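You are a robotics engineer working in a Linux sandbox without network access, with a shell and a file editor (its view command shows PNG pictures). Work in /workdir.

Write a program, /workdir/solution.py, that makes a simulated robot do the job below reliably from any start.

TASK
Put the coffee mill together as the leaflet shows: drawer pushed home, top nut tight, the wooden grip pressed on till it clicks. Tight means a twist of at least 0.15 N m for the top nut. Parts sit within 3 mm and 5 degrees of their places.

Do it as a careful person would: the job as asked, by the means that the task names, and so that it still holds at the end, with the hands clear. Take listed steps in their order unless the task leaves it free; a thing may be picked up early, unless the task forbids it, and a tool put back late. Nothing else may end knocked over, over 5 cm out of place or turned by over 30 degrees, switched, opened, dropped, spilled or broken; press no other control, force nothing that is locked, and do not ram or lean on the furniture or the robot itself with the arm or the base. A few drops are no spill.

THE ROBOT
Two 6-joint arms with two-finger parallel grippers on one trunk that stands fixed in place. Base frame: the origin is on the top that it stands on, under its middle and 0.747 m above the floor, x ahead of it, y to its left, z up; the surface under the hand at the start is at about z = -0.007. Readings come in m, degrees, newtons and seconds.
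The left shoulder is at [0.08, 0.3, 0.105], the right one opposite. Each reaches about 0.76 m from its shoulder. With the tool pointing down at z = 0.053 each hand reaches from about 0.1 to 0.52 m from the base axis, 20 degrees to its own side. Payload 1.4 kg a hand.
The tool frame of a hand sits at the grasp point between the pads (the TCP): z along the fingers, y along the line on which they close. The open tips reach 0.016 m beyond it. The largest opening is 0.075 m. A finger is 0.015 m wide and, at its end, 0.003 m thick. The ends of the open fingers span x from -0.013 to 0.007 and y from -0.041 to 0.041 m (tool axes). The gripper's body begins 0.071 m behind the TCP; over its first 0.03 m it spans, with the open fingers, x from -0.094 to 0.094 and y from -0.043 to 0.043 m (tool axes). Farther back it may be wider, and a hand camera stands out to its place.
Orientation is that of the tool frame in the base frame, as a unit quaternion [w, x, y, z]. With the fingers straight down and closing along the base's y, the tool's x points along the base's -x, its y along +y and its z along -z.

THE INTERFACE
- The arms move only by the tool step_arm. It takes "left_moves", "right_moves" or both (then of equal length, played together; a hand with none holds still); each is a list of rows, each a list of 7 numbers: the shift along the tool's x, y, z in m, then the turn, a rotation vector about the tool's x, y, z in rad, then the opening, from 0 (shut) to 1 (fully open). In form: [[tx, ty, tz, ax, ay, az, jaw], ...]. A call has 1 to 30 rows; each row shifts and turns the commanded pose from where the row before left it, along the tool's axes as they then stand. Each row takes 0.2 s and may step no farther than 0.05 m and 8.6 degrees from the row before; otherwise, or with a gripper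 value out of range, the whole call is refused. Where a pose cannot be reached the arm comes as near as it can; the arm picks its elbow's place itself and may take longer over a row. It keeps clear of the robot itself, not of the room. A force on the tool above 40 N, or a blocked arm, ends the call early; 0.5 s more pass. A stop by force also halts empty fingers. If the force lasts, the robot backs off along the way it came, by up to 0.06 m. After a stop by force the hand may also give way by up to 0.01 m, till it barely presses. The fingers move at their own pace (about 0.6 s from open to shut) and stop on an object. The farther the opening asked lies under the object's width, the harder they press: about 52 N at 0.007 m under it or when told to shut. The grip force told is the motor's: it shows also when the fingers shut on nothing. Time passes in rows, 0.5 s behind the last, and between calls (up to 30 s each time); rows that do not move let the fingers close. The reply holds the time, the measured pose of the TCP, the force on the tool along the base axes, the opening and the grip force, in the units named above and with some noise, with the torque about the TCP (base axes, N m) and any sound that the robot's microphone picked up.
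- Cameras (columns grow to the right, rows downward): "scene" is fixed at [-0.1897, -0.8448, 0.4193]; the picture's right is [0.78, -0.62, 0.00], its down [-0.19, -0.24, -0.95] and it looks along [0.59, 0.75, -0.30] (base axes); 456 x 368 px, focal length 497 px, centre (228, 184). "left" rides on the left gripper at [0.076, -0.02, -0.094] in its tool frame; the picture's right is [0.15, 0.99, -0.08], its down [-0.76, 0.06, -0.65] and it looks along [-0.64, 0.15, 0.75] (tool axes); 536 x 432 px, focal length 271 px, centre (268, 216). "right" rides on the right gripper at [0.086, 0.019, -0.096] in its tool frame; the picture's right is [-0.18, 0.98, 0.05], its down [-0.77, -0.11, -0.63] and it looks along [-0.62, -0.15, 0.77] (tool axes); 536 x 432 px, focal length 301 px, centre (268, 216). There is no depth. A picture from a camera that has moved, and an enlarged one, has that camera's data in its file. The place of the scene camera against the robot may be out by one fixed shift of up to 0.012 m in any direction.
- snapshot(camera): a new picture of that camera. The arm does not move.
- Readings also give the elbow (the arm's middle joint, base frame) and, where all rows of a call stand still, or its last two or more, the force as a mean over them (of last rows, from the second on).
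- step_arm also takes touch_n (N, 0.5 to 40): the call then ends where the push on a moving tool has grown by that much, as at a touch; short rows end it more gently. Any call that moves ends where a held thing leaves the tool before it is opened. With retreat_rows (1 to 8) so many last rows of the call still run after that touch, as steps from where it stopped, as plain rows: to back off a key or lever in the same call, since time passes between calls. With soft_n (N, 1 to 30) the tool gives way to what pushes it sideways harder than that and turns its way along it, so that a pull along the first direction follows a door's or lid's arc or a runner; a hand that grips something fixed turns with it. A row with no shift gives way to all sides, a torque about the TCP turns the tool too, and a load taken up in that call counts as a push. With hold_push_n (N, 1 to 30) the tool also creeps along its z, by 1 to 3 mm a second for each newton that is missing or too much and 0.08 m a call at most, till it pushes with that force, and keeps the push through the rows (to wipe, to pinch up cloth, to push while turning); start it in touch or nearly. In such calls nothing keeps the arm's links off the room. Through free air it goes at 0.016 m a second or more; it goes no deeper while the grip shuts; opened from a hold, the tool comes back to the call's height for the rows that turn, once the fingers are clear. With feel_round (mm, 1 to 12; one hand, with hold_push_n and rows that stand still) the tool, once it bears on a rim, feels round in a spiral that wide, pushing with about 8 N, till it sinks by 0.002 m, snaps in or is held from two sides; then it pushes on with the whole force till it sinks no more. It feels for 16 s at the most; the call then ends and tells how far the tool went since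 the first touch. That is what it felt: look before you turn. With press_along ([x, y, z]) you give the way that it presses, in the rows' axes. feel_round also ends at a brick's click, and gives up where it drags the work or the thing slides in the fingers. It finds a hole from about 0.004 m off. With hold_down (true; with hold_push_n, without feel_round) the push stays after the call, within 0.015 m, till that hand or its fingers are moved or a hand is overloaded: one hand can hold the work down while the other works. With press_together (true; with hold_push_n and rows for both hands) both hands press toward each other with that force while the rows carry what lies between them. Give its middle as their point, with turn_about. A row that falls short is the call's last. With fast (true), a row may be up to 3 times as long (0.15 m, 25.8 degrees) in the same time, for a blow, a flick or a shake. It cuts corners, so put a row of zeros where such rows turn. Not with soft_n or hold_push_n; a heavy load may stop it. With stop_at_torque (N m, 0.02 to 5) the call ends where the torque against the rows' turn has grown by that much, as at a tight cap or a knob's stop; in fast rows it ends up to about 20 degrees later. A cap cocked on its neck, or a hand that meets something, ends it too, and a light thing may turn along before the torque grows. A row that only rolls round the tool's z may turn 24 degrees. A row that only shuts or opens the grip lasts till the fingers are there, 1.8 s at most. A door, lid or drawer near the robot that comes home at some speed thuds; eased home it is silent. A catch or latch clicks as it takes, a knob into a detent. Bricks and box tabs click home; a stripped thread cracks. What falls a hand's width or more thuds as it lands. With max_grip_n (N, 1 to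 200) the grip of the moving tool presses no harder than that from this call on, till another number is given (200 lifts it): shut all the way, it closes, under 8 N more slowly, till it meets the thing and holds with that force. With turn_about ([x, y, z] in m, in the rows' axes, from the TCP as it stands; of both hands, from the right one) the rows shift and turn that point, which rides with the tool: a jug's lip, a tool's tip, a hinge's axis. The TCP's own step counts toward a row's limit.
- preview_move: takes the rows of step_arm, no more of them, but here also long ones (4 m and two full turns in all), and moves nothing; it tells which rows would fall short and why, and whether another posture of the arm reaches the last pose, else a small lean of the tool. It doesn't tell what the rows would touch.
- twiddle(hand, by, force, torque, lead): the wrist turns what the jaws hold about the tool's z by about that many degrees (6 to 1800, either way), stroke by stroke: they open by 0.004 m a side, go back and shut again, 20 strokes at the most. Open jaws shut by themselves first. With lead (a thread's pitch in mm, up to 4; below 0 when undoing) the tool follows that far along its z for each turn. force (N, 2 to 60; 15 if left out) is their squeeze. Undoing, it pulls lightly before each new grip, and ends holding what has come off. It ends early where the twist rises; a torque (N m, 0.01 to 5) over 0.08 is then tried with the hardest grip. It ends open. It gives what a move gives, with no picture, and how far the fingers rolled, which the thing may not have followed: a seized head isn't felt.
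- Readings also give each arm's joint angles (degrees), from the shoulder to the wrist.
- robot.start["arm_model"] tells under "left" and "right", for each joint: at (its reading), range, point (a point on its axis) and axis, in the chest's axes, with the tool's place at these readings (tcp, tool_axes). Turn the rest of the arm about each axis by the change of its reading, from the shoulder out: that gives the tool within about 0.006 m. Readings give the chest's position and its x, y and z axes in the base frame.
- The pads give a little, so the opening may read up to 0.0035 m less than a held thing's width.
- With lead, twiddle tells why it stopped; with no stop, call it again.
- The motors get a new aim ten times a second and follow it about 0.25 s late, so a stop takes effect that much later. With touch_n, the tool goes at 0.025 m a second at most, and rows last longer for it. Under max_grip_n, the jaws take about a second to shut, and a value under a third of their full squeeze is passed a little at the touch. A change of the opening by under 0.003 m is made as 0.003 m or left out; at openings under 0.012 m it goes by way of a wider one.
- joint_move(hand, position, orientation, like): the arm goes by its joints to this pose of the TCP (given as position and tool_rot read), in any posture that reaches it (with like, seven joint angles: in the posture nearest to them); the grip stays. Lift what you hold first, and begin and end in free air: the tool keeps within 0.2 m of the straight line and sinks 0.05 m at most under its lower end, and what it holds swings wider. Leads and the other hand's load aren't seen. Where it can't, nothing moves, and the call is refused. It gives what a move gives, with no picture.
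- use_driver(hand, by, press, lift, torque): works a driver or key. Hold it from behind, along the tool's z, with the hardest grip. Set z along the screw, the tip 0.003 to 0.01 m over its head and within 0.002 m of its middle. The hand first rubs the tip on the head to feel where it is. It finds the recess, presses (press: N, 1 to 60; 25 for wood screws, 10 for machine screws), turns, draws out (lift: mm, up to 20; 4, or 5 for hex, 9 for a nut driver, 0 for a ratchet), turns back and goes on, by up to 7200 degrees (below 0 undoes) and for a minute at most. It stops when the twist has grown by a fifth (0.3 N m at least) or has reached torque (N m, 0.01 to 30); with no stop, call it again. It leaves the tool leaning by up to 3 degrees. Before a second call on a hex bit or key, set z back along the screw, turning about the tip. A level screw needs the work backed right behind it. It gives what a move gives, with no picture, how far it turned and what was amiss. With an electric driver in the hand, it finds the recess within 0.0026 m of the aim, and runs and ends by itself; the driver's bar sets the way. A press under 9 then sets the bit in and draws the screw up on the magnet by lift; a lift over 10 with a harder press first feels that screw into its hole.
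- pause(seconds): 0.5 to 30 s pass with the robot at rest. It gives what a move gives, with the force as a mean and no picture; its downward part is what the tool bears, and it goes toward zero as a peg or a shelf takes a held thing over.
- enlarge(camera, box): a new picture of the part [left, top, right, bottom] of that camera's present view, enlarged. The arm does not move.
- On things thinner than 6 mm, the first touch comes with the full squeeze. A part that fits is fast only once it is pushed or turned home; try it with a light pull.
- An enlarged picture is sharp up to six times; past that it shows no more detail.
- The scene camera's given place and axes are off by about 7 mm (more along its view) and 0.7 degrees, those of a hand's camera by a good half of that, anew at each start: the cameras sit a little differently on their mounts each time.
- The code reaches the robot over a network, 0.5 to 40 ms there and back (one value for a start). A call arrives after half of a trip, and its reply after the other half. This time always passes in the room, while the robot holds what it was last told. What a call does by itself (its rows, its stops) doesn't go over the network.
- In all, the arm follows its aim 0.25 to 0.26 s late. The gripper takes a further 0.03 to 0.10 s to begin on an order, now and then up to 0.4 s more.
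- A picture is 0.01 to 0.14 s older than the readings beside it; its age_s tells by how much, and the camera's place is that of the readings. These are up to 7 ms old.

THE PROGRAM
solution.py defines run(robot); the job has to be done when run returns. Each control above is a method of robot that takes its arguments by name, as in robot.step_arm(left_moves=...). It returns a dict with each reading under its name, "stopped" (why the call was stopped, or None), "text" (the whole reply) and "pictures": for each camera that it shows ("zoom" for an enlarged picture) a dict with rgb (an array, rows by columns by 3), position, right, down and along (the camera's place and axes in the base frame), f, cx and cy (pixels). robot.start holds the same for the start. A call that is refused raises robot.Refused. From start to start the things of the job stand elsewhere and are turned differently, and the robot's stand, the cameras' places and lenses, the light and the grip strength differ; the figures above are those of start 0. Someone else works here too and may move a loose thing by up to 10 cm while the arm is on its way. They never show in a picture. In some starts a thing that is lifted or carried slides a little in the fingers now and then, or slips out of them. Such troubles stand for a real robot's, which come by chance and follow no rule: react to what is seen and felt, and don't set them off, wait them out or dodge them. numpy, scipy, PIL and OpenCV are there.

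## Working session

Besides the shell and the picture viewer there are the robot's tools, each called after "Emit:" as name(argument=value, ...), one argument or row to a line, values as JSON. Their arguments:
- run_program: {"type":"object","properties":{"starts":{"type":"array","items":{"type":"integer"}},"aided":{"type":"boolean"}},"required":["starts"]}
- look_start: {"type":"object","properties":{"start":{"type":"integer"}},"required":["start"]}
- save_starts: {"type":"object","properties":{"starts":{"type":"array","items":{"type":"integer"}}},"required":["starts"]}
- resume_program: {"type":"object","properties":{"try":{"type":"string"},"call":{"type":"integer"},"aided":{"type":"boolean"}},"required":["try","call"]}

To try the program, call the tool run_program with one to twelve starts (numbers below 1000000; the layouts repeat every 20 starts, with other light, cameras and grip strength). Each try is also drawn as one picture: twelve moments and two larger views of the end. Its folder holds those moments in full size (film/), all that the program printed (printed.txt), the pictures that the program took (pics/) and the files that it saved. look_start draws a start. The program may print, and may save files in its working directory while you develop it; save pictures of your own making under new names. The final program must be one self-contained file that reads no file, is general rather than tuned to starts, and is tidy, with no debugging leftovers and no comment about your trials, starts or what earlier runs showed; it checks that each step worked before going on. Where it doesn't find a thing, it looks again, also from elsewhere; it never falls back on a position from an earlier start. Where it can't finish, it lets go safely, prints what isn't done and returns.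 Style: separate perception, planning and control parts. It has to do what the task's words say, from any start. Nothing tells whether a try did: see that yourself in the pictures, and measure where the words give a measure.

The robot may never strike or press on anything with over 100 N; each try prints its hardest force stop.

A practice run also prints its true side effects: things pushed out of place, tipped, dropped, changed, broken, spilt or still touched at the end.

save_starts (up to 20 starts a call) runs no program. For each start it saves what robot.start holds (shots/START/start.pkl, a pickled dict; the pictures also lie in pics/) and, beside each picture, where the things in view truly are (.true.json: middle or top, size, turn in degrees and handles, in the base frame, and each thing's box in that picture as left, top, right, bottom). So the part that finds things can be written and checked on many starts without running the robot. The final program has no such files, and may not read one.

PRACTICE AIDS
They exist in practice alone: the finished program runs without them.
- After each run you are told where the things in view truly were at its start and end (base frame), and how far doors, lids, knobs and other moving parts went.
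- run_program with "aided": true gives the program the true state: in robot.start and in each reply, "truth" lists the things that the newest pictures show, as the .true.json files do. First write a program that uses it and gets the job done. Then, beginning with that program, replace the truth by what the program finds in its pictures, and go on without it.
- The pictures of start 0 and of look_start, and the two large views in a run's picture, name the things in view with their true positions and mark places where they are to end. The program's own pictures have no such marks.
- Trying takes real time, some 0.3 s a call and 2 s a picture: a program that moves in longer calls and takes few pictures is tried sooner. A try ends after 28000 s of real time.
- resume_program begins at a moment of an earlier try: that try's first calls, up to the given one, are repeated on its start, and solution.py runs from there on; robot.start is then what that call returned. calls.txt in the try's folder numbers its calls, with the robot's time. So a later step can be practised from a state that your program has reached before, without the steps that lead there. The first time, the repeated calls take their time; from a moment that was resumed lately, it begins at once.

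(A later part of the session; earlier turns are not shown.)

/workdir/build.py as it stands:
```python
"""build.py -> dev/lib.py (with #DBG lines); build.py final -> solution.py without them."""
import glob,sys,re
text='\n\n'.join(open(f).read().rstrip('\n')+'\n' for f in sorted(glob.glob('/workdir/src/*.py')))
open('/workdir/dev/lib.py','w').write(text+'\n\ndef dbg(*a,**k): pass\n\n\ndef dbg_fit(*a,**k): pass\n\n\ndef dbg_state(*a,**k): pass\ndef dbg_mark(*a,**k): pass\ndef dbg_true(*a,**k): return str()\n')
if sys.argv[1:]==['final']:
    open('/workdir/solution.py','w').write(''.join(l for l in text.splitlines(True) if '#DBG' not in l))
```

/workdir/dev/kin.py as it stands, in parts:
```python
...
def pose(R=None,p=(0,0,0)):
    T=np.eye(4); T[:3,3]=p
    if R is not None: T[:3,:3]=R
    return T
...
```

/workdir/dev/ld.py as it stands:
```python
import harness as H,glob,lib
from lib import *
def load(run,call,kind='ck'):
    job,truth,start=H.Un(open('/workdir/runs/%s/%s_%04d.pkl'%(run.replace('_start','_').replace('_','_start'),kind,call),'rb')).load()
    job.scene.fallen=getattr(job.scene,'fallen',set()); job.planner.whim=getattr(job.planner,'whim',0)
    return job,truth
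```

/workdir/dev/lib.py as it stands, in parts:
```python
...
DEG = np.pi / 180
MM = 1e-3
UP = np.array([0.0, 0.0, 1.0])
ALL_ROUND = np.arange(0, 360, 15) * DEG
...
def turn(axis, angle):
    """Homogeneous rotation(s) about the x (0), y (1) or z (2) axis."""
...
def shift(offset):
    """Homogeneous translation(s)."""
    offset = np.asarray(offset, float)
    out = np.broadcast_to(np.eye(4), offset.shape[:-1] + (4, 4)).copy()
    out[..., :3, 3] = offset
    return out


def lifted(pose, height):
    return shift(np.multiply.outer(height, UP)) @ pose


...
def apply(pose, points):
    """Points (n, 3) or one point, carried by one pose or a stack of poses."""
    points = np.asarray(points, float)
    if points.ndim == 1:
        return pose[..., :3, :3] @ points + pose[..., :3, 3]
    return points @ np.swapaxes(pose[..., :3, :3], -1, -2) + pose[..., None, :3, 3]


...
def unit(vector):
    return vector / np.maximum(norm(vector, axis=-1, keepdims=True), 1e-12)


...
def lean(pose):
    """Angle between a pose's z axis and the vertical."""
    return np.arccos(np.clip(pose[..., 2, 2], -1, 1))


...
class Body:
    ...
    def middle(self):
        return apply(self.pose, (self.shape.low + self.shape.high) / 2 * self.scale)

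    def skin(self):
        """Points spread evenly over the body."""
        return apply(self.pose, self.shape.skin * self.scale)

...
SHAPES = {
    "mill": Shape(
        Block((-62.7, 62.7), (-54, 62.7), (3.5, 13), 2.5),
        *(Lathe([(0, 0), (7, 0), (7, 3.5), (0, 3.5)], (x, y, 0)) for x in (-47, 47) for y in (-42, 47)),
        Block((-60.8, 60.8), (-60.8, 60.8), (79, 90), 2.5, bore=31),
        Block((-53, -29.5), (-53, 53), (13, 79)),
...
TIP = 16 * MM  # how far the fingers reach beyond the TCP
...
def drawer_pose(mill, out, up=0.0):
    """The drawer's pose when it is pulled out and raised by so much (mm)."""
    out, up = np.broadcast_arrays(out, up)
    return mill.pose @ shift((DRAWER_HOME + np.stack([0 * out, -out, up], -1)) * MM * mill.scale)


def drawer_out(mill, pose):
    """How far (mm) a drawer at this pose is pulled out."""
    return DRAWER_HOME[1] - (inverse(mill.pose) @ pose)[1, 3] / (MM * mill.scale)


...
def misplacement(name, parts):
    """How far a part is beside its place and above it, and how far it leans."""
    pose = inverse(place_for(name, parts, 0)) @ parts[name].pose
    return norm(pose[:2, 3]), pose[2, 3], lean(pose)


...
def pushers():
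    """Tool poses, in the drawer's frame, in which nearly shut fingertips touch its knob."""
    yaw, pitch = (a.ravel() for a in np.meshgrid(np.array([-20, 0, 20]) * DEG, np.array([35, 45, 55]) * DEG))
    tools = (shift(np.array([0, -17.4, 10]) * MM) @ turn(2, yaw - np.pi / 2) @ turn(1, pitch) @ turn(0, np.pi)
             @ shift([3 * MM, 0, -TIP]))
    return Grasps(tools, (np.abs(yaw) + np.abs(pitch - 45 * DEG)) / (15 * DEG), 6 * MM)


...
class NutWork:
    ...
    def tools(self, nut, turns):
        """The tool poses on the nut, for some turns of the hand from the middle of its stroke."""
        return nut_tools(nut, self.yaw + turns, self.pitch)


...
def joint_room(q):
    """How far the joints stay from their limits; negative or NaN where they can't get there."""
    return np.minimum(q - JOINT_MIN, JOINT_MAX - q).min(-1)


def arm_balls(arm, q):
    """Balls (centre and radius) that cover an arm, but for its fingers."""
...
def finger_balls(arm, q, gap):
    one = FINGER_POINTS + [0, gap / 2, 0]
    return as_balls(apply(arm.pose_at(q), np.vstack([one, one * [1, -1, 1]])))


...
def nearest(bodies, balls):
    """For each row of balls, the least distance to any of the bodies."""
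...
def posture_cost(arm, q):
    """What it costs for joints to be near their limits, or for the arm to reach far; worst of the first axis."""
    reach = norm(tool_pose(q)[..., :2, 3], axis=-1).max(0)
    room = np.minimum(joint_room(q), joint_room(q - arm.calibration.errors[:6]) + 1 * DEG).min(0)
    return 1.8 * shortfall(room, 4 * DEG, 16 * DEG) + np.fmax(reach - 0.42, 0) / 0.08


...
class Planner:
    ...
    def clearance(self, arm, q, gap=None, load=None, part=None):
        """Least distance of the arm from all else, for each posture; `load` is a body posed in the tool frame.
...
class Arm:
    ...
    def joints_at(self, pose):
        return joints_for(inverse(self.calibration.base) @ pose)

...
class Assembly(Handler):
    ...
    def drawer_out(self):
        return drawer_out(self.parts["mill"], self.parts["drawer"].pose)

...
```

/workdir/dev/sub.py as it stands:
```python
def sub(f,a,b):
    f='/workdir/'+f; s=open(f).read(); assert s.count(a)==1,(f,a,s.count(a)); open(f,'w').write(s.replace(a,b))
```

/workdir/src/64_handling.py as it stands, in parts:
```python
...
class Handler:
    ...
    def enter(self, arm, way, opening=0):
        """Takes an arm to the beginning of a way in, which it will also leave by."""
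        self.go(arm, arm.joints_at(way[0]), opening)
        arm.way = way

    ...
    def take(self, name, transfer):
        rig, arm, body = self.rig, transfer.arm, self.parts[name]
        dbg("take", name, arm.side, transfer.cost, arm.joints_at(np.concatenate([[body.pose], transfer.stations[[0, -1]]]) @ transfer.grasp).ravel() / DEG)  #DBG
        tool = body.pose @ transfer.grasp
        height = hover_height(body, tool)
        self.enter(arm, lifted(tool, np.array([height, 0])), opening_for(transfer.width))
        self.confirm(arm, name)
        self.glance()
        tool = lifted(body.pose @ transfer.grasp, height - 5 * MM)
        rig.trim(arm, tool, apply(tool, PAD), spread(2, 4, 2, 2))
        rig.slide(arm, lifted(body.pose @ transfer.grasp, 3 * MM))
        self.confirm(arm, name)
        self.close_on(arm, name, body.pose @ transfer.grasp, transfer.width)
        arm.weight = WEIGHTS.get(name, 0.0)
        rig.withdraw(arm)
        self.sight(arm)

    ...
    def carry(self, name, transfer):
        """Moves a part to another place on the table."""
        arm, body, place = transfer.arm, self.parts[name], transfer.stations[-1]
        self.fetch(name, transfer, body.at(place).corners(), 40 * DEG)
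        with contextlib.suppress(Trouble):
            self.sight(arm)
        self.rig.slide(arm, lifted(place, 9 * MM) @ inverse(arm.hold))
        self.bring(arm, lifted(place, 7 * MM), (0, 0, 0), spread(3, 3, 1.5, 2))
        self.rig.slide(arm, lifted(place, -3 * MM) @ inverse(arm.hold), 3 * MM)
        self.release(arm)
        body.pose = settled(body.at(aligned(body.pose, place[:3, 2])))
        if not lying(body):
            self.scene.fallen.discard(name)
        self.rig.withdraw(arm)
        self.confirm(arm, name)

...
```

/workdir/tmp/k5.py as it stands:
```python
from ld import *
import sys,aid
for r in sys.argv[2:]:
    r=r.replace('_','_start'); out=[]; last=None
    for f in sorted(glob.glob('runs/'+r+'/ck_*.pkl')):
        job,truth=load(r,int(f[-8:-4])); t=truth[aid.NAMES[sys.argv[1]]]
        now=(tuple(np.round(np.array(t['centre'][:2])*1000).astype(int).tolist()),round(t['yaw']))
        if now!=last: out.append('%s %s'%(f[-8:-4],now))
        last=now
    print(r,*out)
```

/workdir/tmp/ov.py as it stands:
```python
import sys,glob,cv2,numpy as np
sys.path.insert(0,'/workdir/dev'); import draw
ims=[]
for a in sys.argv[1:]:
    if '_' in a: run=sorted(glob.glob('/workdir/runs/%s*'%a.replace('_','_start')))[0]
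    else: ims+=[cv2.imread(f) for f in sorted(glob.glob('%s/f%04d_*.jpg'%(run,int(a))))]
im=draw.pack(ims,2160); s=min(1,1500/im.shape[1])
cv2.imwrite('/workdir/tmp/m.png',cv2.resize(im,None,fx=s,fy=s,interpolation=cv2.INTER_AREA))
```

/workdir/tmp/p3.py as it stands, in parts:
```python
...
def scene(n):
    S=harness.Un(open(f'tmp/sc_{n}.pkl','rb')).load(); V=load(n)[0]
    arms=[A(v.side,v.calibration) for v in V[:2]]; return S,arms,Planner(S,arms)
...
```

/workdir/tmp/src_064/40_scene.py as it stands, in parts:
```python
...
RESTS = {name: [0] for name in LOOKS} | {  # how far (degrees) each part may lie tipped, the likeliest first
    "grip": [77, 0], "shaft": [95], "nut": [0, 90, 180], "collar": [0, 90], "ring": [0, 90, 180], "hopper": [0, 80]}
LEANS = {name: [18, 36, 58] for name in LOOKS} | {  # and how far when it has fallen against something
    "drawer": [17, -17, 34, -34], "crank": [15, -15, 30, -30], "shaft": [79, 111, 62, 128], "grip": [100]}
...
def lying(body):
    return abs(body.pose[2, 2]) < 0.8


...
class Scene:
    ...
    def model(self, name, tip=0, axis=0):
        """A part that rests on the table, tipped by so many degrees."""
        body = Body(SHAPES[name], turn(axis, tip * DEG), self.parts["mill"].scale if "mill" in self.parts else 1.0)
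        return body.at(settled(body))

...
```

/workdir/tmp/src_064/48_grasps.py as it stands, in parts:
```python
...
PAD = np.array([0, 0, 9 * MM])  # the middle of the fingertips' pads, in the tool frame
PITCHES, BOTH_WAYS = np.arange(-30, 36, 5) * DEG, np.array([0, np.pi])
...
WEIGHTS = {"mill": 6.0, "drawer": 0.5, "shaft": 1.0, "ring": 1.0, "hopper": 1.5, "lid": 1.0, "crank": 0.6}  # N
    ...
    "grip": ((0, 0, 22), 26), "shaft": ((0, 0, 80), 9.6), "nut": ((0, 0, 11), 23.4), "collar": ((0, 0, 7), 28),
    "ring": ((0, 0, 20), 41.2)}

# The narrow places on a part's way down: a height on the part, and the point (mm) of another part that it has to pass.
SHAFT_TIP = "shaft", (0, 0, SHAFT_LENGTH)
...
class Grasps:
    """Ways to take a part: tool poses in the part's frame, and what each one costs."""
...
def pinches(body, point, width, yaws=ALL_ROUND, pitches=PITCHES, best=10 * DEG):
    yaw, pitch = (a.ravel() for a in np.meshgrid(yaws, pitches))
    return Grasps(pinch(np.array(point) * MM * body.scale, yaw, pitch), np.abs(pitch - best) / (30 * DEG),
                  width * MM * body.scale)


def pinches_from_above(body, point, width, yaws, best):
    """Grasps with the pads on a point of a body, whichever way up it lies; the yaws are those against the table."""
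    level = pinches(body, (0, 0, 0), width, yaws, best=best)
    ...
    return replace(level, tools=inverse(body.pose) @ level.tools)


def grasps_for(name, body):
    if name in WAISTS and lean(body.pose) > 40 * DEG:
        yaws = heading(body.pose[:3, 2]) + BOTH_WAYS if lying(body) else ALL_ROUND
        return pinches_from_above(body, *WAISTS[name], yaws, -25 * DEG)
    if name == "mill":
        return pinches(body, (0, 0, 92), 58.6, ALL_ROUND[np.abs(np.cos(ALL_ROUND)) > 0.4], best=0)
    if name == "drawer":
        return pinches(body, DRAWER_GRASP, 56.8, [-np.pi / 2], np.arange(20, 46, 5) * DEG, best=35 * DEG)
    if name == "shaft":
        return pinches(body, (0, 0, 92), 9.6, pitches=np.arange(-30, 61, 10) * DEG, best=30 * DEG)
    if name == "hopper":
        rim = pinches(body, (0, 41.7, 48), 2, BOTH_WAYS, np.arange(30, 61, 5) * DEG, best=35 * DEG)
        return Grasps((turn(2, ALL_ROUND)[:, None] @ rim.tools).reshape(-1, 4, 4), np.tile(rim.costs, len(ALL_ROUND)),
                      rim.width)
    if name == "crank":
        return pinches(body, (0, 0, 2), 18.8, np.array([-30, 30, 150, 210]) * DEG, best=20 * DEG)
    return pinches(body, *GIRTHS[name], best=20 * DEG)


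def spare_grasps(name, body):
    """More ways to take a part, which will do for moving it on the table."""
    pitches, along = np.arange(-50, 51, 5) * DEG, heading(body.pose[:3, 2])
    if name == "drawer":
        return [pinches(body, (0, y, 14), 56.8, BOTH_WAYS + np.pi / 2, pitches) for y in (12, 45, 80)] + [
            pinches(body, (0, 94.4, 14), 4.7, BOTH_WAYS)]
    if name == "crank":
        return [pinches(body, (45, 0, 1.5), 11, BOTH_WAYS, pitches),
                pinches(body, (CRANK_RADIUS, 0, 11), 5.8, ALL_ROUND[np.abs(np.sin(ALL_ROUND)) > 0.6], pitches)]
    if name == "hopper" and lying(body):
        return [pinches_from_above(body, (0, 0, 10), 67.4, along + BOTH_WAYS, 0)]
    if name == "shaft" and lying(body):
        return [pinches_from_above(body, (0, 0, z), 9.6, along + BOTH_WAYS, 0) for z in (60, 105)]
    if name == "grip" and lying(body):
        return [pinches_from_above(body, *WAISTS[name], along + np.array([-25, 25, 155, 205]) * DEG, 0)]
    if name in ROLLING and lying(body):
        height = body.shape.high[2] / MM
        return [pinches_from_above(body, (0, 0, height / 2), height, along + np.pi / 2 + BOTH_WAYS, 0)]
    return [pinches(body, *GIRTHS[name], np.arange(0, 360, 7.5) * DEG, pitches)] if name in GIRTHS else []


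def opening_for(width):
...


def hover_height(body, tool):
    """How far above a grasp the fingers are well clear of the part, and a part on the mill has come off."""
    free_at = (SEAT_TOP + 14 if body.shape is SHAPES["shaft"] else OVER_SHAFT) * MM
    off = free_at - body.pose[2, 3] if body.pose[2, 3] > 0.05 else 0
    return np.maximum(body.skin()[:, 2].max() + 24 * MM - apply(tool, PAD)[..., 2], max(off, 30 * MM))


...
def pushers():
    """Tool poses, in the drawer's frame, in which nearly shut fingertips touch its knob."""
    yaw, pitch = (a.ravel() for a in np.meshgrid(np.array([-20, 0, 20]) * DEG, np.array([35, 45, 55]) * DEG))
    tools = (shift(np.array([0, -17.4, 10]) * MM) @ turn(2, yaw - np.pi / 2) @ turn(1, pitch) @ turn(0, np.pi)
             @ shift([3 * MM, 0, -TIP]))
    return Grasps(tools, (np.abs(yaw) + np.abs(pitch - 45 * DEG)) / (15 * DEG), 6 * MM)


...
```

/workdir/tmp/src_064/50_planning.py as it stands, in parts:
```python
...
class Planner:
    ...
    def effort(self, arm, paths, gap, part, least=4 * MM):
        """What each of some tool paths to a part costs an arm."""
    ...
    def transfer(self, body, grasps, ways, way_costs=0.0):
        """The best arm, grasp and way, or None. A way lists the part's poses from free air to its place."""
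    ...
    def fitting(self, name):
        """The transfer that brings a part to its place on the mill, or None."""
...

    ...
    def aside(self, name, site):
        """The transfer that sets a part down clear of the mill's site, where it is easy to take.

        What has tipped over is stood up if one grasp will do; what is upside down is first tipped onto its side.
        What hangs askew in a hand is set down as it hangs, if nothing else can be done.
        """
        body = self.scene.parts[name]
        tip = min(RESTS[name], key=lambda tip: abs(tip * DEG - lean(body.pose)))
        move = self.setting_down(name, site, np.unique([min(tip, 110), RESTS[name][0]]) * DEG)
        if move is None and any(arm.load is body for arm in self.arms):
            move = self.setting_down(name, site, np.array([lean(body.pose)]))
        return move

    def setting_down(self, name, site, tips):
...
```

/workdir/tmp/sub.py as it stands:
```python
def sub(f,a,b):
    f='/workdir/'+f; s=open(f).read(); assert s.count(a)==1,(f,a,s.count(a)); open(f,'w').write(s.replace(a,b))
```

```bash
cd /workdir; grep -E "dropped|TROUBLE|MOVED|NUDGED| take |search" runs/069_start164/log.txt | cut -c1-150 | tail -42; ./py tmp/k5.py hopper 069_164 069_167 | tail -40
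```

```text
72 68s search mill [ 76.5 226.  -96.   47.5   0. ]
72 68s search hopper [ 65.6 389.9 243.9  28.2   0. ]
72 68s search lid [ 85.5 425.9   5.6   8.    0. ]
72 68s search drawer [ 73.8 263.1  86.1  14.1   0. ]
72 68s search crank [  71.3  465.5 -412.1   11.3    0. ]
72 68s search collar [  78.9  409.7 -267.5    2.9    0. ]
72 68s search holder [  89.6  419.9 -192.5   10.1    0. ]
72 68s search grip [  85.8  338.6 -181.     9.3   77. ]
72 68s search nut [  82.8  343.  -263.9    6.1    0. ]
72 68s search ring [  54.4  282.8 -291.8    7.2    0. ]
73 101s take drawer left 1.80 [-64.4   5.7 123.   49.3 -34.3 -86.2 -61.1 -14.7 134.3  56.2 -34.1 -82.2 -61.2 -12.1 139.6  48.3 -34.1 -82.3]
102 133s take mill right 0.40 [ 51.3  -1.2 110.5  61.4  -2.7 -11.2  50.1  15.8  85.9  72.4   6.9  49.7  50.2  15.8  91.5  66.8   6.9  49.8]
132 168s take drawer right 0.65 [ 77.6  33.5  85.9  39.   27.2  49.9  82.4 -32.5 139.   50.5  26.2  47.2  64.9 -15.4 140.7  25.2  18.4  30.3]
204 248s take shaft right 0.00 [ 23.   13.1  95.6  56.   25.2  56.3  47.9   1.3  83.7  68.3 -14.  -24.   48.1  -1.5 100.1  54.7 -14.  -23.8]
216 262s NUDGED crank grip 6mm 62deg
241 283s take ring right 2.42 [ -9.7  20.5 112.1  66.4  -8.8  25.2  29.7  -8.6 100.3  64.9 -29.7  92.   34.4  10.4 101.8  66.8 -20.5  94.6]
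283 335s take hopper left 0.00 [-17.1  -5.  130.   20.7  -1.4  -2.4 -60.3   9.2  64.9  72.    8.9  11.7 -60.5   1.9 101.7  42.6   8.7  11.5]
299 351s TEXT dropped hopper [330.1  31.3 220.4]
300 353s TROUBLE a part has slipped out of the fingers
318 401s search hopper [ 71.8 495.7 -48.4  39.4  79.8]
324 416s take hopper left 2.07 [-23.2  41.8  83.   31.7  25.2 -76.3 -68.6  -7.9  95.   47.9 -43.8 -34.9 -68.9  -9.3 123.8  20.7 -44.  -35.2]
331 423s TROUBLE the hopper has shifted
334 432s take hopper left 2.56 [-24.7  41.3  83.5  30.4  23.4 -79.9 -73.6   2.9  81.3  70.5 -55.6 -60.1 -73.9   0.3 111.6  43.  -55.7 -60.6]
341 438s TROUBLE the hopper has shifted
437 592s take hopper left 2.24 [-27.2  49.5  62.9  54.4  20.3 -88.2 -68.7  -8.   95.2  47.8 -43.8 -35.  -69.   -9.4 123.9  20.7 -44.  -35.2]
446 601s TROUBLE the hopper has shifted
449 607s take hopper left 2.31 [-28.4  47.4  69.   45.   20.7 -87.5 -73.5   3.1  81.   70.4 -55.6 -60.  -73.8   0.4 111.4  43.  -55.7 -60.5]
459 613s TROUBLE the hopper has shifted
463 619s take hopper left 2.82 [ -27.3   52.9   61.9   52.2   33.3 -101.2  -57.9   -0.8   80.6   59.2  -18.9  -21.   -58.2   -5.6  113.1   31.6  -19.1
470 625s TROUBLE the hopper has shifted
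566 778s take hopper right 2.00 [ 40.7  56.9  49.9  60.1  51.1 -27.3  28.1  -3.8  90.6  54.5 -50.3 -42.8  28.3  -5.6 119.9  26.8 -50.1 -42.5]
587 800s TROUBLE the fingers missed the hopper
592 808s take hopper left 2.84 [-32.8  39.8 109.2 -46.1  13.2 -83.9 -73.6  16.3  60.8  71.5 -40.3 -47.  -73.8  10.4  96.4  42.  -40.4 -47.3]
595 813s TROUBLE the hopper has shifted
599 818s take hopper left 2.78 [ -30.9   38.6   96.5  -11.4   20.3 -100.7  -64.     5.6   71.6   63.1   -2.    -3.4  -64.3   -0.2  106.    34.5   -2.1
619 835s TROUBLE the fingers missed the hopper
069_start164 0072 ((389, 242), 164) 0300 ((494, -50), -30) 0331 ((494, -61), -28) 0341 ((497, -74), -24) 0446 ((495, -88), -29) 0459 ((499, -102), -19) 0470 ((502, -110), -12) 0587 ((484, -112), -9)
069_start167 0072 ((287, 345), 92) 0306 ((489, 215), 169)
```

```bash
cd /workdir && cat src/21_shapes.py; cat tmp/k5.py
```

```text
SHAPES = {
    "mill": Shape(
        Block((-62.7, 62.7), (-54, 62.7), (3.5, 13), 2.5),
        *(Lathe([(0, 0), (7, 0), (7, 3.5), (0, 3.5)], (x, y, 0)) for x in (-47, 47) for y in (-42, 47)),
        Block((-60.8, 60.8), (-60.8, 60.8), (79, 90), 2.5, bore=31),
        Block((-53, -29.5), (-53, 53), (13, 79)),
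        Block((29.5, 53), (-53, 53), (13, 79)),
        Block((-29.5, 29.5), (-53, -44), (49, 79)),
        Block((-29.5, 29.5), (44, 53), (13, 79)),
        Lathe([(16, 79), (32, 79), (32, 90), (29.3, 90), (29.3, 101), (27.4, 103), (22.1, 103), (21, 101.9),
               (21, 90), (16, 90)], slot=4.5),
        Block((-29.5, 29.5), (-8, 8), (58, 68), bore=5.5),
        Lathe([(3.9, 58), (7, 58), (7, 68), (3.9, 68)])),
    "drawer": Shape(
        Block((-28.5, 28.5), (0, 7.3), (0, 34.7)),
        *(prism([(23.8 * side, 7.3), (28.3 * side, 7.3), (28.3 * side, 91), (26.3 * side, 96.8),
                 (23.8 * side, 96.8)], (0, 32.8)) for side in (1, -1)),
        Block((-23.8, 23.8), (92.1, 96.8), (0, 31)),
        Block((-23.8, 23.8), (7.3, 92.1), (0, 3.8)),
        Lathe([(0, 0), (3.2, 0), (3.2, 5), (7.4, 9.6), (7.4, 14.4), (4.5, 17.4), (0, 17.4)], (0, 0, 18.5), np.pi / 2)),
    "holder": Shape(Block((-28.6, 28.6), (-28.6, 28.6), (0, 24.7), 1.5)),
    "shaft": Shape(
        Lathe([(0, 0), (3, 0), (3, 20.7), (13.2, 20.7), (13.2, 24), (5.6, 47.6), (4.8, 47.6), (4.8, 118.5),
               (0, 118.5)]),
        Convex(hexagon(7.6, (118.5, 127.4)) + hexagon(5.5, (129.9,))),
        Lathe([(0, 129.9), (2.9, 129.9), (2.9, 138.4), (1.9, 140), (0, 140)])),
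    "ring": Shape(
        Lathe([(15, 0), (20.6, 0), (20.6, 21), (17.6, 21), (12.9, 2.6)]),
        Block((20, 27.5), (-2.6, 2.6), (3, 11)),
        Block((-27.5, -20), (-2.6, 2.6), (3, 11))),
    "hopper": Shape(
        Lathe([(30.3, 0), (33.7, 0), (33.7, 22.7), (39.1, 33), (42, 46), (42.9, 61), (40.8, 61), (40, 46), (37.1, 34),
               (30.3, 23)]),
        Lathe([(5.4, 39), (9.9, 39), (9.9, 50), (5.4, 50)])),
    "lid": Shape(Lathe([(5.5, 5.8), (37, 5.8), (37, 0), (39.5, 0), (39.5, 5.8), (43.7, 5.8), (43.7, 8.7), (11.4, 8.7),
                        (11.4, 22), (5.5, 22)])),
    "collar": Shape(Lathe([(5.2, 0), (14, 0), (14, 10.7), (6.3, 10.7), (5.2, 9.6)])),
    "crank": Shape(
        Lathe([(4.2, 0), (10.5, 0), (10.5, 11.2), (4.2, 11.2)]),
        Block((9, 74), (-5.5, 5.5), (0.3, 7.3), 0.8),
        Lathe([(0, 0), (8.3, 0), (8.3, 8.1), (2.9, 8.1), (2.9, 25.7), (1.8, 27.5), (0, 27.5)], (80.2, 0, 0))),
    "nut": Shape(Lathe([(0, 11), (3.1, 11), (3.1, 1), (4.1, 0), (7.6, 0), (7.6, 3.7), (11.7, 6), (11.7, 15.8),
                        (10.1, 18.1), (0, 18.1)])),
    "grip": Shape(Lathe([(0, 0), (8.5, 0), (8.1, 6), (11.5, 14), (12.9, 19.5), (13, 26), (10.2, 31.5), (5.2, 34.4),
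                         (0, 34.4)])),
}
ROUND = ("hopper", "lid", "collar", "nut")  # parts that look the same from every side
from ld import *
import sys,aid
for r in sys.argv[2:]:
    r=r.replace('_','_start'); out=[]; last=None
    for f in sorted(glob.glob('runs/'+r+'/ck_*.pkl')):
        job,truth=load(r,int(f[-8:-4])); t=truth[aid.NAMES[sys.argv[1]]]
        now=(tuple(np.round(np.array(t['centre'][:2])*1000).astype(int).tolist()),round(t['yaw']))
        if now!=last: out.append('%s %s'%(f[-8:-4],now))
        last=now
    print(r,*out)
```

```bash
cd /workdir && W=170 ./ev 069_164 322 342 'fit|TEXT|gap' ; W=170 ./ev 069_164 566 590 'fit|TEXT|gap'; ./py tmp/ov.py 069_164 $(ls runs/069_start164 | grep -E "^f0(32[2-9]|33[01]|57|58).*hopper" | cut -c2-5 | sort -u); grep -E "search|candidate" runs/069_start167/log.txt | awk '$1>300 && $1<420' | cut -c1-150 | head -20; ./py - <<'E'
from ld import *
j,t=load('069_167',306); print(t['copper hopper'])
j,t=load('069_164',331); print(t['copper hopper'])
E
```

```text
322 fit f0322_46_hopper hopper .82 | [-.6 -.1 -.1 .1 .4 .3] [-.6 -.6 .3 0 0 0]
322 fit f0322_47_hopper hopper .15 | [2. .6 1.7 -13.5 -12.2 0] [-1.1 -.6 -.4 -.1 .1 0]
322 fit f0322_48_hopper hopper .82 | [-.6 -.1 .3 .5 .7 .3] [-.6 -.6 .3 0 0 0]
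322 fit f0322_49_hopper hopper .12 | [9.9 2.3 1.6 10.9 .7 -5.] [.1 .6 -.5 0 0 .1]
322 fit f0322_50_hopper hopper .17 | [10 -5.4 3. -12.2 -11.1 -14.] [.4 .6 .2 .1 -.1 0]
322 fit f0322_51_hopper hopper .13 | [6.6 12.2 1.2 6.4 10.5 -4.3] [-.6 1.4 -.5 .1 .1 .1]
322 fit f0322_52_hopper hopper .21 | [-10 3. -.9 10.3 -9.8 -3.4] [-.6 -1.5 -.7 -.2 .1 -.1]
322 fit f0322_53_hopper hopper .15 | [1.7 13.5 -11.7 8.3 4.6 -22.5] [-.8 .1 -.6 0 .2 .1]
322 fit f0322_54_hopper hopper .32 | [-3.6 5.1 -2.5 -6. -16.8 8.3] [-.1 0 -.5 0 .1 0]
322 fit f0322_55_hopper hopper .16 | [-5.7 11.7 .5 14.8 14.6 10.7] [.1 .4 -.6 0 0 0]
324 fit f0324_56_mill mill .68 | [-.7 .2 -.5 0 0 -.1]
324 take hopper left 2.07
327 fit f0327_57_hopper hopper .94 | [-.1 .3 1. .1 .2 0]
331 fit f0331_58_hopper hopper .91 | [.5 -10.3 -.3 .3 0 2.1]
331 TROUBLE the hopper has shifted
331 MARK put the hopper on
334 take hopper left 2.56
337 fit f0337_59_hopper hopper .93 | [.5 .5 .9 .7 .9 .3]
341 fit f0341_60_hopper hopper .92 | [1.6 -13.3 -1.5 -.8 -1. 3.1]
341 TROUBLE the hopper has shifted
341 MARK put the hopper on
566 fit f0566_83_mill mill .82 | [-2.2 2.9 -.2 0 0 0]
566 take hopper right 2.00
569 fit f0569_84_hopper hopper .94 | [.1 -.5 .5 0 -.5 -.2]
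574 fit f0574_85_hopper hopper .91 | [.7 -1.7 -.7 .2 .6 1.6]
587 gap .00 2.02
587 TROUBLE the fingers missed the hopper
587 MARK put the hopper on
323 407s candidate hopper [299.   64.6  37.9] 78.42 0.25 0.25
323 407s candidate hopper [299.   64.6  37.9] 76.77 0.21 0.21
323 407s candidate hopper [379.   59.6  37.9] 84.66 0.10 0.10
323 407s candidate hopper [379.   59.6  37.9] 78.43 0.07 0.07
323 407s candidate hopper [401.5 207.1  37.9] 74.44 0.08 0.08
323 407s candidate hopper [401.5 207.1  37.9] 77.02 0.09 0.09
323 407s candidate hopper [251.5 122.1  37.9] 81.12 0.06 0.06
323 407s candidate hopper [251.5 122.1  37.9] 80.27 0.04 0.04
323 407s candidate hopper [201.5 -60.4  37.9] 80.38 0.04 0.04
323 407s candidate hopper [201.5 -60.4  37.9] 79.80 0.04 0.04
323 407s candidate hopper [321.5 -60.4  37.9] 83.44 0.08 0.08
323 407s candidate hopper [321.5 -60.4  37.9] 79.76 0.06 0.06
323 407s candidate hopper [201.5  97.1  37.9] 84.56 0.04 0.04
323 407s candidate hopper [201.5  97.1  37.9] 76.97 0.06 0.06
323 407s candidate hopper [ 414.  -107.9   37.9] 79.45 0.10 0.10
323 407s candidate hopper [ 414.  -107.9   37.9] 84.06 0.18 0.18
323 407s candidate hopper [ 329.  -155.4   37.9] 84.54 0.05 0.05
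323 407s candidate hopper [ 329.  -155.4   37.9] 75.17 0.02 0.02
323 407s candidate hopper [  79.  -107.9   37.9] 83.99 0.15 0.15
323 407s candidate hopper [  79.  -107.9   37.9] 66.76 0.09 0.09
{'name': 'copper hopper', 'centre': [0.489, 0.215, 0.027], 'size': [0.085, 0.085, 0.06], 'yaw': 169.0, 'tilt': 180, 'foot_top_z': [-0.003, 0.057]}
{'name': 'copper hopper', 'centre': [0.494, -0.061, 0.03], 'size': [0.087, 0.087, 0.062], 'yaw': -28.0, 'tilt': 80, 'foot_top_z': [-0.026, 0.086]}
```

View /workdir/tmp/m.png

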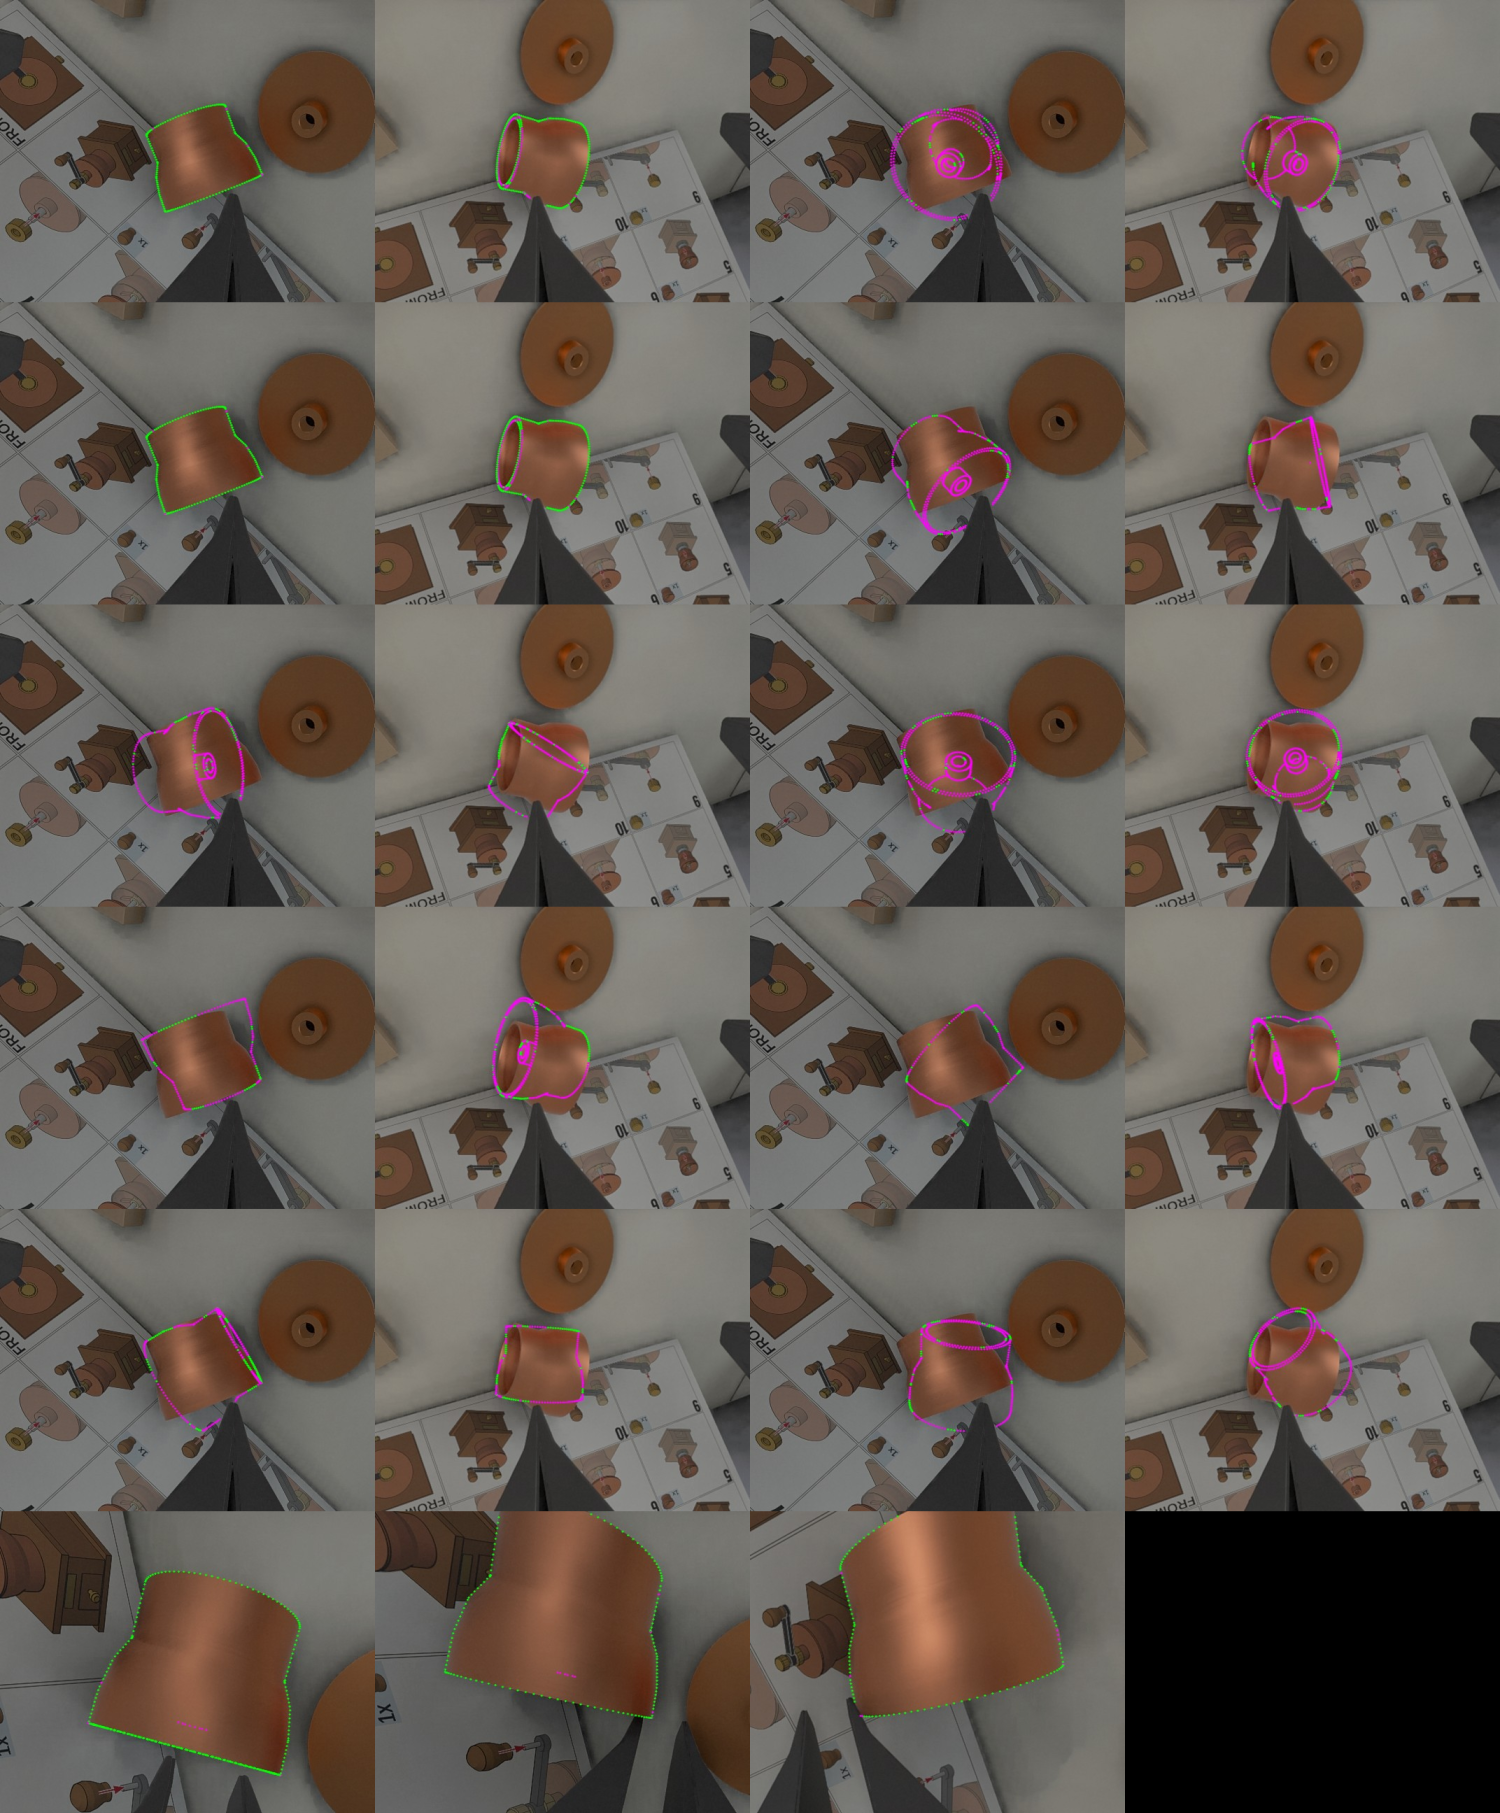

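```bash
cd /workdir && grep MARK runs/069_start165/log.txt | tail -9 | head -2; cat > tmp/t2.py <<'E'
from ld import *
import sys,lib
lib.dbg=lambda *a,**k:None
f=sorted(glob.glob('runs/069_start165/ck_*'))[-9]
job,t=load('069_165',int(f[-8:-4])); pl=job.planner
options, parts = pushers(), job.parts
out, up = drawer_out(parts["mill"], parts["drawer"].pose), misplacement("drawer", parts)[1] / MM
print(out,up,{n:(b.middle()/MM).round() for n,b in parts.items()})
paths = drawer_pose(parts["mill"], [out + 24, out + 8, -6], [8, up, 0]) @ options.tools[:, None]
for arm in job.arms:
    q=arm.joints_at(paths.swapaxes(0,1)); print(arm.side,posture_cost(arm,q),joint_room(q).min(0)/DEG)
    for k in range(9):
        if np.isfinite(q[:,k]).all(): print(k,q[0,k]/DEG,pl.clearance(arm,q[:,k],.006,part=parts['drawer'])/MM)
E
./py tmp/t2.py; grep -n "hover_height" src/*.py
```

```text
988 1546s MARK check that the drawer is home
988 1546s MARK check that the drawer is home
-0.84883712350058 1.239646131237823 {'mill': array([298., -15.,  50.]), 'hopper': array([298., -15., 117.]), 'lid': array([298., -16., 152.]), 'drawer': array([287.,  -8.,  29.]), 'crank': array([295.,  23., 186.]), 'collar': array([298., -15., 168.]), 'holder': array([ 466., -115.,   13.]), 'shaft': array([298., -15., 126.]), 'grip': array([291.,  64., 198.]), 'nut': array([297., -14., 193.]), 'ring': array([297., -15.,  97.])}
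left [0.  0.  0.  0.  0.  0.  0.3 0.  0. ] [35.  38.6 45.8 24.3 29.5 39.8 13.8 20.6 34.5]
0 [-61.7 -10.  140.   15.7  -6.3  -9.7] [  7.2  -7.2 -19.8]
1 [-67.   -6.7 136.4  21.3 -19.7 -31.6] [ 12.7  -1.9 -14.1]
2 [-70.5  -0.5 129.2  32.3 -29.5 -55.3] [  6.7  -7.2 -19.8]
3 [-63.3 -16.6 150.7   1.9  -8.9  -9.6] [19.8 13.   0.5]
4 [-71.3 -11.6 145.5   9.3 -27.4 -31.9] [30.9 18.   5.6]
5 [-76.2  -2.3 135.2  25.2 -39.8 -57.9] [-0.   8.5  0.5]
6 [-65.1 -20.8 161.2 -14.2 -11.9  -9. ] [ 5.5 -1.1 -2.3]
7 [-76.  -14.  154.4  -5.  -35.6 -30.8] [ 5.5 -1.1 -2.3]
8 [-81.7  -2.2 140.5  17.4 -50.6 -59.9] [-6.  -2.  -2.3]
right [inf 0.9 0.  inf inf 0.  inf inf 0. ] [-10.8   9.8  33.4 -18.3   1.9  27.6 -26.7  -7.8  20.4]
0 [ 73.5  37.8  77.6  85.9  27.8 128.8] [  7.2  -7.2 -19.8]
1 [ 75.   29.6  89.8  71.2  32.8 108.2] [ 12.7  -1.9 -14.1]
2 [ 75.3  20.8 102.4  54.   34.1  84.6] [  6.7  -7.2 -19.8]
3 [ 76.8  45.7  68.8  96.5  33.7 136.3] [ 2.6 13.   0.5]
4 [ 79.1  34.6  85.9  77.8  41.1 116.1] [14.2 18.   5.6]
5 [ 80.   22.5 103.5  54.5  44.2  90.4] [27.  12.9  0.5]
6 [ 79.5  54.8  58.7 108.7  38.4 144.7] [ 0.4 -3.1 -4.3]
7 [ 82.7  41.1  81.   86.7  48.3 125.8] [ 3.5 -3.1 -4.3]
8 [ 84.3  26.  103.3  57.1  53.9  97.6] [ 3.5 -3.1 -4.3]
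src/48_grasps.py:104:def hover_height(body, tool):
src/50_planning.py:268:        paths = np.stack([lifted(tools, hover_height(body, tools)), tools], 1)
src/64_handling.py:230:        height = hover_height(body, tool)
```

```bash
cd /workdir && cat > tmp/t2.py <<'E'
from ld import *
import sys,lib
lib.dbg=lambda *a,**k:None
job,t=load('069_165',988); pl=job.planner
options, parts = pushers(), job.parts
out, up = drawer_out(parts["mill"], parts["drawer"].pose), misplacement("drawer", parts)[1] / MM
print(out,up,parts['mill'].scale)
arm=job.arms[0]
for sc in (None,.97,1.03):
  if sc:
    for b in parts.values(): b.scale=sc
  for p in (40,45,47,50,55):
    tools = (shift(np.array([0, -17.4, 10]) * MM) @ turn(2, - np.pi / 2) @ turn(1, p*DEG) @ turn(0, np.pi) @ shift([3 * MM, 0, -TIP]))
    paths = drawer_pose(parts["mill"], [out + 24, out + 8, -6], [8, up, 0]) @ tools
    q=arm.joints_at(paths)
    print(sc,p,pl.clearance(arm,q,.006,part=parts['drawer'])/MM,{n:(round(nearest([b],arm_balls(arm,q)).min()/MM,1).item(),round(nearest([b],finger_balls(arm,q,.006)).min()/MM,1).item()) for n,b in parts.items() if n in('mill','hopper','lid')})
E
./py tmp/t2.py
```

```text
-0.8488371235006369 1.2396461312378249 0.9763230628622365
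None 40 [21.2  6.3 -6.2] {'mill': (17.9, 1.1), 'hopper': (-6.2, -0.3), 'lid': (-4.9, 14.0)}
None 45 [31.1 16.4  3.9] {'mill': (21.3, 3.8), 'hopper': (3.9, 1.4), 'lid': (4.4, 12.3)}
None 47 [27.4 20.4  7.9] {'mill': (22.9, 5.5), 'hopper': (7.9, 5.0), 'lid': (8.3, 13.5)}
None 50 [19.3 12.7 11.3] {'mill': (25.5, 8.3), 'hopper': (14.0, 10.4), 'lid': (14.4, 16.9)}
None 55 [ 5.7 -0.9 -2.1] {'mill': (30.2, 13.0), 'hopper': (24.1, 19.9), 'lid': (24.5, 24.4)}
0.97 40 [21.   6.2 -6.2] {'mill': (18.3, 0.7), 'hopper': (-6.2, -0.3), 'lid': (-4.9, 14.1)}
0.97 45 [31.  16.3  3.8] {'mill': (21.8, 3.7), 'hopper': (3.8, 1.3), 'lid': (4.4, 12.4)}
0.97 47 [27.2 20.3  7.9] {'mill': (23.4, 5.5), 'hopper': (7.9, 4.9), 'lid': (8.3, 13.5)}
0.97 50 [19.1 12.6 11.2] {'mill': (25.9, 8.2), 'hopper': (13.9, 10.4), 'lid': (14.3, 16.9)}
0.97 55 [ 5.6 -1.  -2.2] {'mill': (30.6, 13.0), 'hopper': (24.0, 19.9), 'lid': (24.5, 24.4)}
1.03 40 [22.9  7.2 -5.9] {'mill': (13.9, 3.3), 'hopper': (-5.9, -0.0), 'lid': (-5.0, 13.4)}
1.03 45 [32.2 17.2  4.2] {'mill': (17.7, 4.3), 'hopper': (4.2, 2.1), 'lid': (4.4, 11.9)}
1.03 47 [28.4 20.4  8.2] {'mill': (19.4, 5.6), 'hopper': (8.2, 5.6), 'lid': (8.4, 13.2)}
1.03 50 [20.3 13.4 11.3] {'mill': (22.3, 8.3), 'hopper': (14.3, 11.1), 'lid': (14.4, 16.9)}
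1.03 55 [ 6.8 -0.2 -1.4] {'mill': (27.4, 13.6), 'hopper': (24.4, 20.4), 'lid': (24.6, 24.3)}
```

```bash
cd /workdir && cat > tmp/e1.py <<'E'
from sub import sub
G='src/48_grasps.py'
sub(G,'np.array([35, 45, 55]) * DEG','np.array([42, 47, 52]) * DEG')
sub(G,'np.abs(pitch - 45 * DEG)','np.abs(pitch - 47 * DEG)')
sub(G,'''def grasps_for(name, body):''','''def pinches_of_wall(body, radius, height, width, pitches, flip=0.0):
    """Grasps all round a thin wall; with a flip of half a turn, from its lower end."""
    some = pinches(body, (0, radius, height * np.cos(flip)), width, BOTH_WAYS, pitches, best=35 * DEG)
    tools = turn(2, ALL_ROUND)[:, None] @ turn(0, flip) @ some.tools
    return Grasps(tools.reshape(-1, 4, 4), np.tile(some.costs, len(ALL_ROUND)), some.width)


def grasps_for(name, body):''')
sub(G,'''        rim = pinches(body, (0, 41.7, 48), 2, BOTH_WAYS, np.arange(30, 61, 5) * DEG, best=35 * DEG)
        return Grasps((turn(2, ALL_ROUND)[:, None] @ rim.tools).reshape(-1, 4, 4), np.tile(rim.costs, len(ALL_ROUND)),
                      rim.width)
''','''        return pinches_of_wall(body, *HOPPER_RIM, np.arange(30, 61, 5) * DEG)
''')
sub(G,'''    if name == "hopper" and lying(body):
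        return [pinches_from_above(body, (0, 0, 10), 67.4, along + BOTH_WAYS, 0)]
''','''    if name == "hopper":
        pitches = np.arange(-60, 61, 10) * DEG
        return [pinches_of_wall(body, *HOPPER_RIM, pitches), pinches_of_wall(body, *HOPPER_NECK, pitches, np.pi)]
''')
sub(G,'''    "ring": ((0, 0, 20), 41.2)}
''','''    "ring": ((0, 0, 20), 41.2)}
HOPPER_RIM, HOPPER_NECK = (41.7, 48, 2), (32, 13, 3.4)  # mm: the wall's radius, how far to reach, and its thickness
''')
sub(G,'''def hover_height(body, tool):
    """How far above a grasp the fingers are well clear of the part, and a part on the mill has come off."""
''','''def hover(body, tool):
    """The shift from a grasp to where the fingers are well clear of the part, and a part on the mill has come off."""
    pad, axis = apply(tool, PAD), body.pose[:3, 2]
    if body.shape is SHAPES["hopper"] and lying(body):
        return np.multiply.outer(np.sign((pad - body.middle()) @ axis), 30 * MM * axis)
''')
sub(G,'''    return np.maximum(body.skin()[:, 2].max() + 24 * MM - apply(tool, PAD)[..., 2], max(off, 30 * MM))
''','''    return np.multiply.outer(np.maximum(body.skin()[:, 2].max() + 24 * MM - pad[..., 2], max(off, 30 * MM)), UP)


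def way_to(tool, away):
    """The straight way to a tool pose, from some shift away."""
    return np.stack([shift(away) @ tool, tool], -3)
''')
P='src/50_planning.py'
sub(P,'''        paths = np.stack([lifted(tools, hover_height(body, tools)), tools], 1)
        return self.effort(arm, paths, opening_for(grasps.width), body, least)
''','''        return self.effort(arm, way_to(tools, hover(body, tools)), opening_for(grasps.width), body, least)
''')
sub(P,'''        move = self.setting_down(name, site, np.unique([min(tip, 110), RESTS[name][0]]) * DEG)
''','''        on_side = 85 if name == "hopper" else 110
        move = self.setting_down(name, site, np.unique([min(tip, on_side), RESTS[name][0]]) * DEG)
''')
H='src/64_handling.py'
sub(H,'''        height = hover_height(body, tool)
        self.enter(arm, lifted(tool, np.array([height, 0])), opening_for(transfer.width))
''','''        away = hover(body, tool)
        self.enter(arm, way_to(tool, away), opening_for(transfer.width))
''')
sub(H,'lifted(body.pose @ transfer.grasp, height - 5 * MM)','shift(away - 5 * MM * unit(away)) @ body.pose @ transfer.grasp')
sub(H,'lifted(body.pose @ transfer.grasp, 3 * MM))','shift(3 * MM * unit(away)) @ body.pose @ transfer.grasp)')
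sub(H,'''        arm.weight = WEIGHTS.get(name, 0.0)
''','''        arm.weight, arm.way = WEIGHTS.get(name, 0.0), way_to(arm.way[-1], norm(away) * UP)
''')
sub(H,'''            self.scene.fallen.discard(name)
''','''            self.scene.fallen.discard(name)
        arm.way = way_to(arm.way[-1], 28 * MM * unit(hover(body, arm.tool)))
''')
sub('src/40_scene.py','''    "grip": [77, 0], "shaft": [95], "nut": [0, 90, 180], "collar": [0, 90], "ring": [0, 90, 180], "hopper": [0, 80]}''','''    "grip": [77, 0], "shaft": [95], "nut": [0, 90, 180], "collar": [0, 90], "ring": [0, 90, 180],
    "hopper": [0, 80, 180]}''')
E
./py tmp/e1.py && python3 build.py && cat > tmp/t3.py <<'E'
from ld import *
import sys,lib,time
lib.dbg=lambda *a,**k:None
job,t=load('069_164',331); pl=job.planner; h=job.parts['hopper']; site=job.parts['mill'].pose
def show(m): return None if m is None else (m.arm.side,round(float(m.cost),1),round(m.width/MM,1),(m.stations[-1][:3,3]/MM).round().tolist(),round(lean(m.stations[-1])/DEG))
rng=np.random.default_rng(0)
print('as is',show(pl.fitting('hopper')))
for tip in (80,80,80,80,80,180,180,180):
    m=job.scene.model('hopper',tip); xy=[rng.uniform(.2,.47),rng.uniform(.13,.24),0]
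    h.pose=shift(xy)@turn(2,rng.uniform(0,6.28))@shift(-m.middle()*[1,1,0])@m.pose; t0=time.time(); out=[]
    for k in range(4):
        f=pl.fitting('hopper')
        if f and f.cost<4: out.append(show(f)); break
        a=pl.aside('hopper',site); out.append(show(a))
        if a is None: break
        if f and f.cost<a.cost: out.append(show(f)); break
        h.pose=a.stations[-1]
    print(tip,np.round(xy,2),out,'%.0fs'%(time.time()-t0))
E
./py tmp/t3.py
```

```text
as is ('left', 3.7, np.float64(2.0), [269.0, -33.0, 91.0], 0)
80 [0.4 0.2 0. ] [('left', 0.8, np.float64(2.0), [269.0, -33.0, 91.0], 0)] 0s
80 [0.2 0.2 0. ] [('left', 0.0, np.float64(2.0), [269.0, -33.0, 91.0], 0)] 0s
80 [0.4 0.2 0. ] [('left', 0.0, np.float64(2.0), [269.0, -33.0, 91.0], 0)] 0s
80 [0.5 0.2 0. ] [('left', 0.2, np.float64(2.0), [269.0, -33.0, 91.0], 0)] 0s
80 [0.4 0.1 0. ] [('left', 1.5, np.float64(2.0), [269.0, -33.0, 91.0], 0)] 0s
180 [0.2 0.2 0. ] [('left', 2.2, np.float64(3.4), [372.0, 210.0, 38.0], 85), ('left', 0.3, np.float64(2.0), [269.0, -33.0, 91.0], 0)] 4s
180 [0.3 0.2 0. ] [('right', 5.1, np.float64(3.4), [210.0, 155.0, 38.0], 85), ('left', 0.8, np.float64(2.0), [269.0, -33.0, 91.0], 0)] 12s
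180 [0.2 0.2 0. ] [('left', 3.2, np.float64(3.4), [258.0, 184.0, 38.0], 85), ('left', 0.5, np.float64(2.0), [269.0, -33.0, 91.0], 0)] 8s
```

```bash
cd /workdir && cat > tmp/e1.py <<'E'
from sub import sub
G='src/48_grasps.py'
sub(G,'''    pad, axis = apply(tool, PAD), body.pose[:3, 2]
''','''    pad, axis, heights = apply(tool, PAD), body.pose[:3, 2], body.skin()[:, 2]
''')
sub(G,'if body.pose[2, 3] > 0.05 else 0','if heights.min() > 0.05 else 0')
sub(G,'np.maximum(body.skin()[:, 2].max() + 24 * MM - pad','np.maximum(heights.max() + 24 * MM - pad')
E
./py tmp/e1.py && python3 build.py && ./st "attempts=5,until='lid',resume=[('069_start164',300),('069_start167',306)]"
```

```text
(no output)
```

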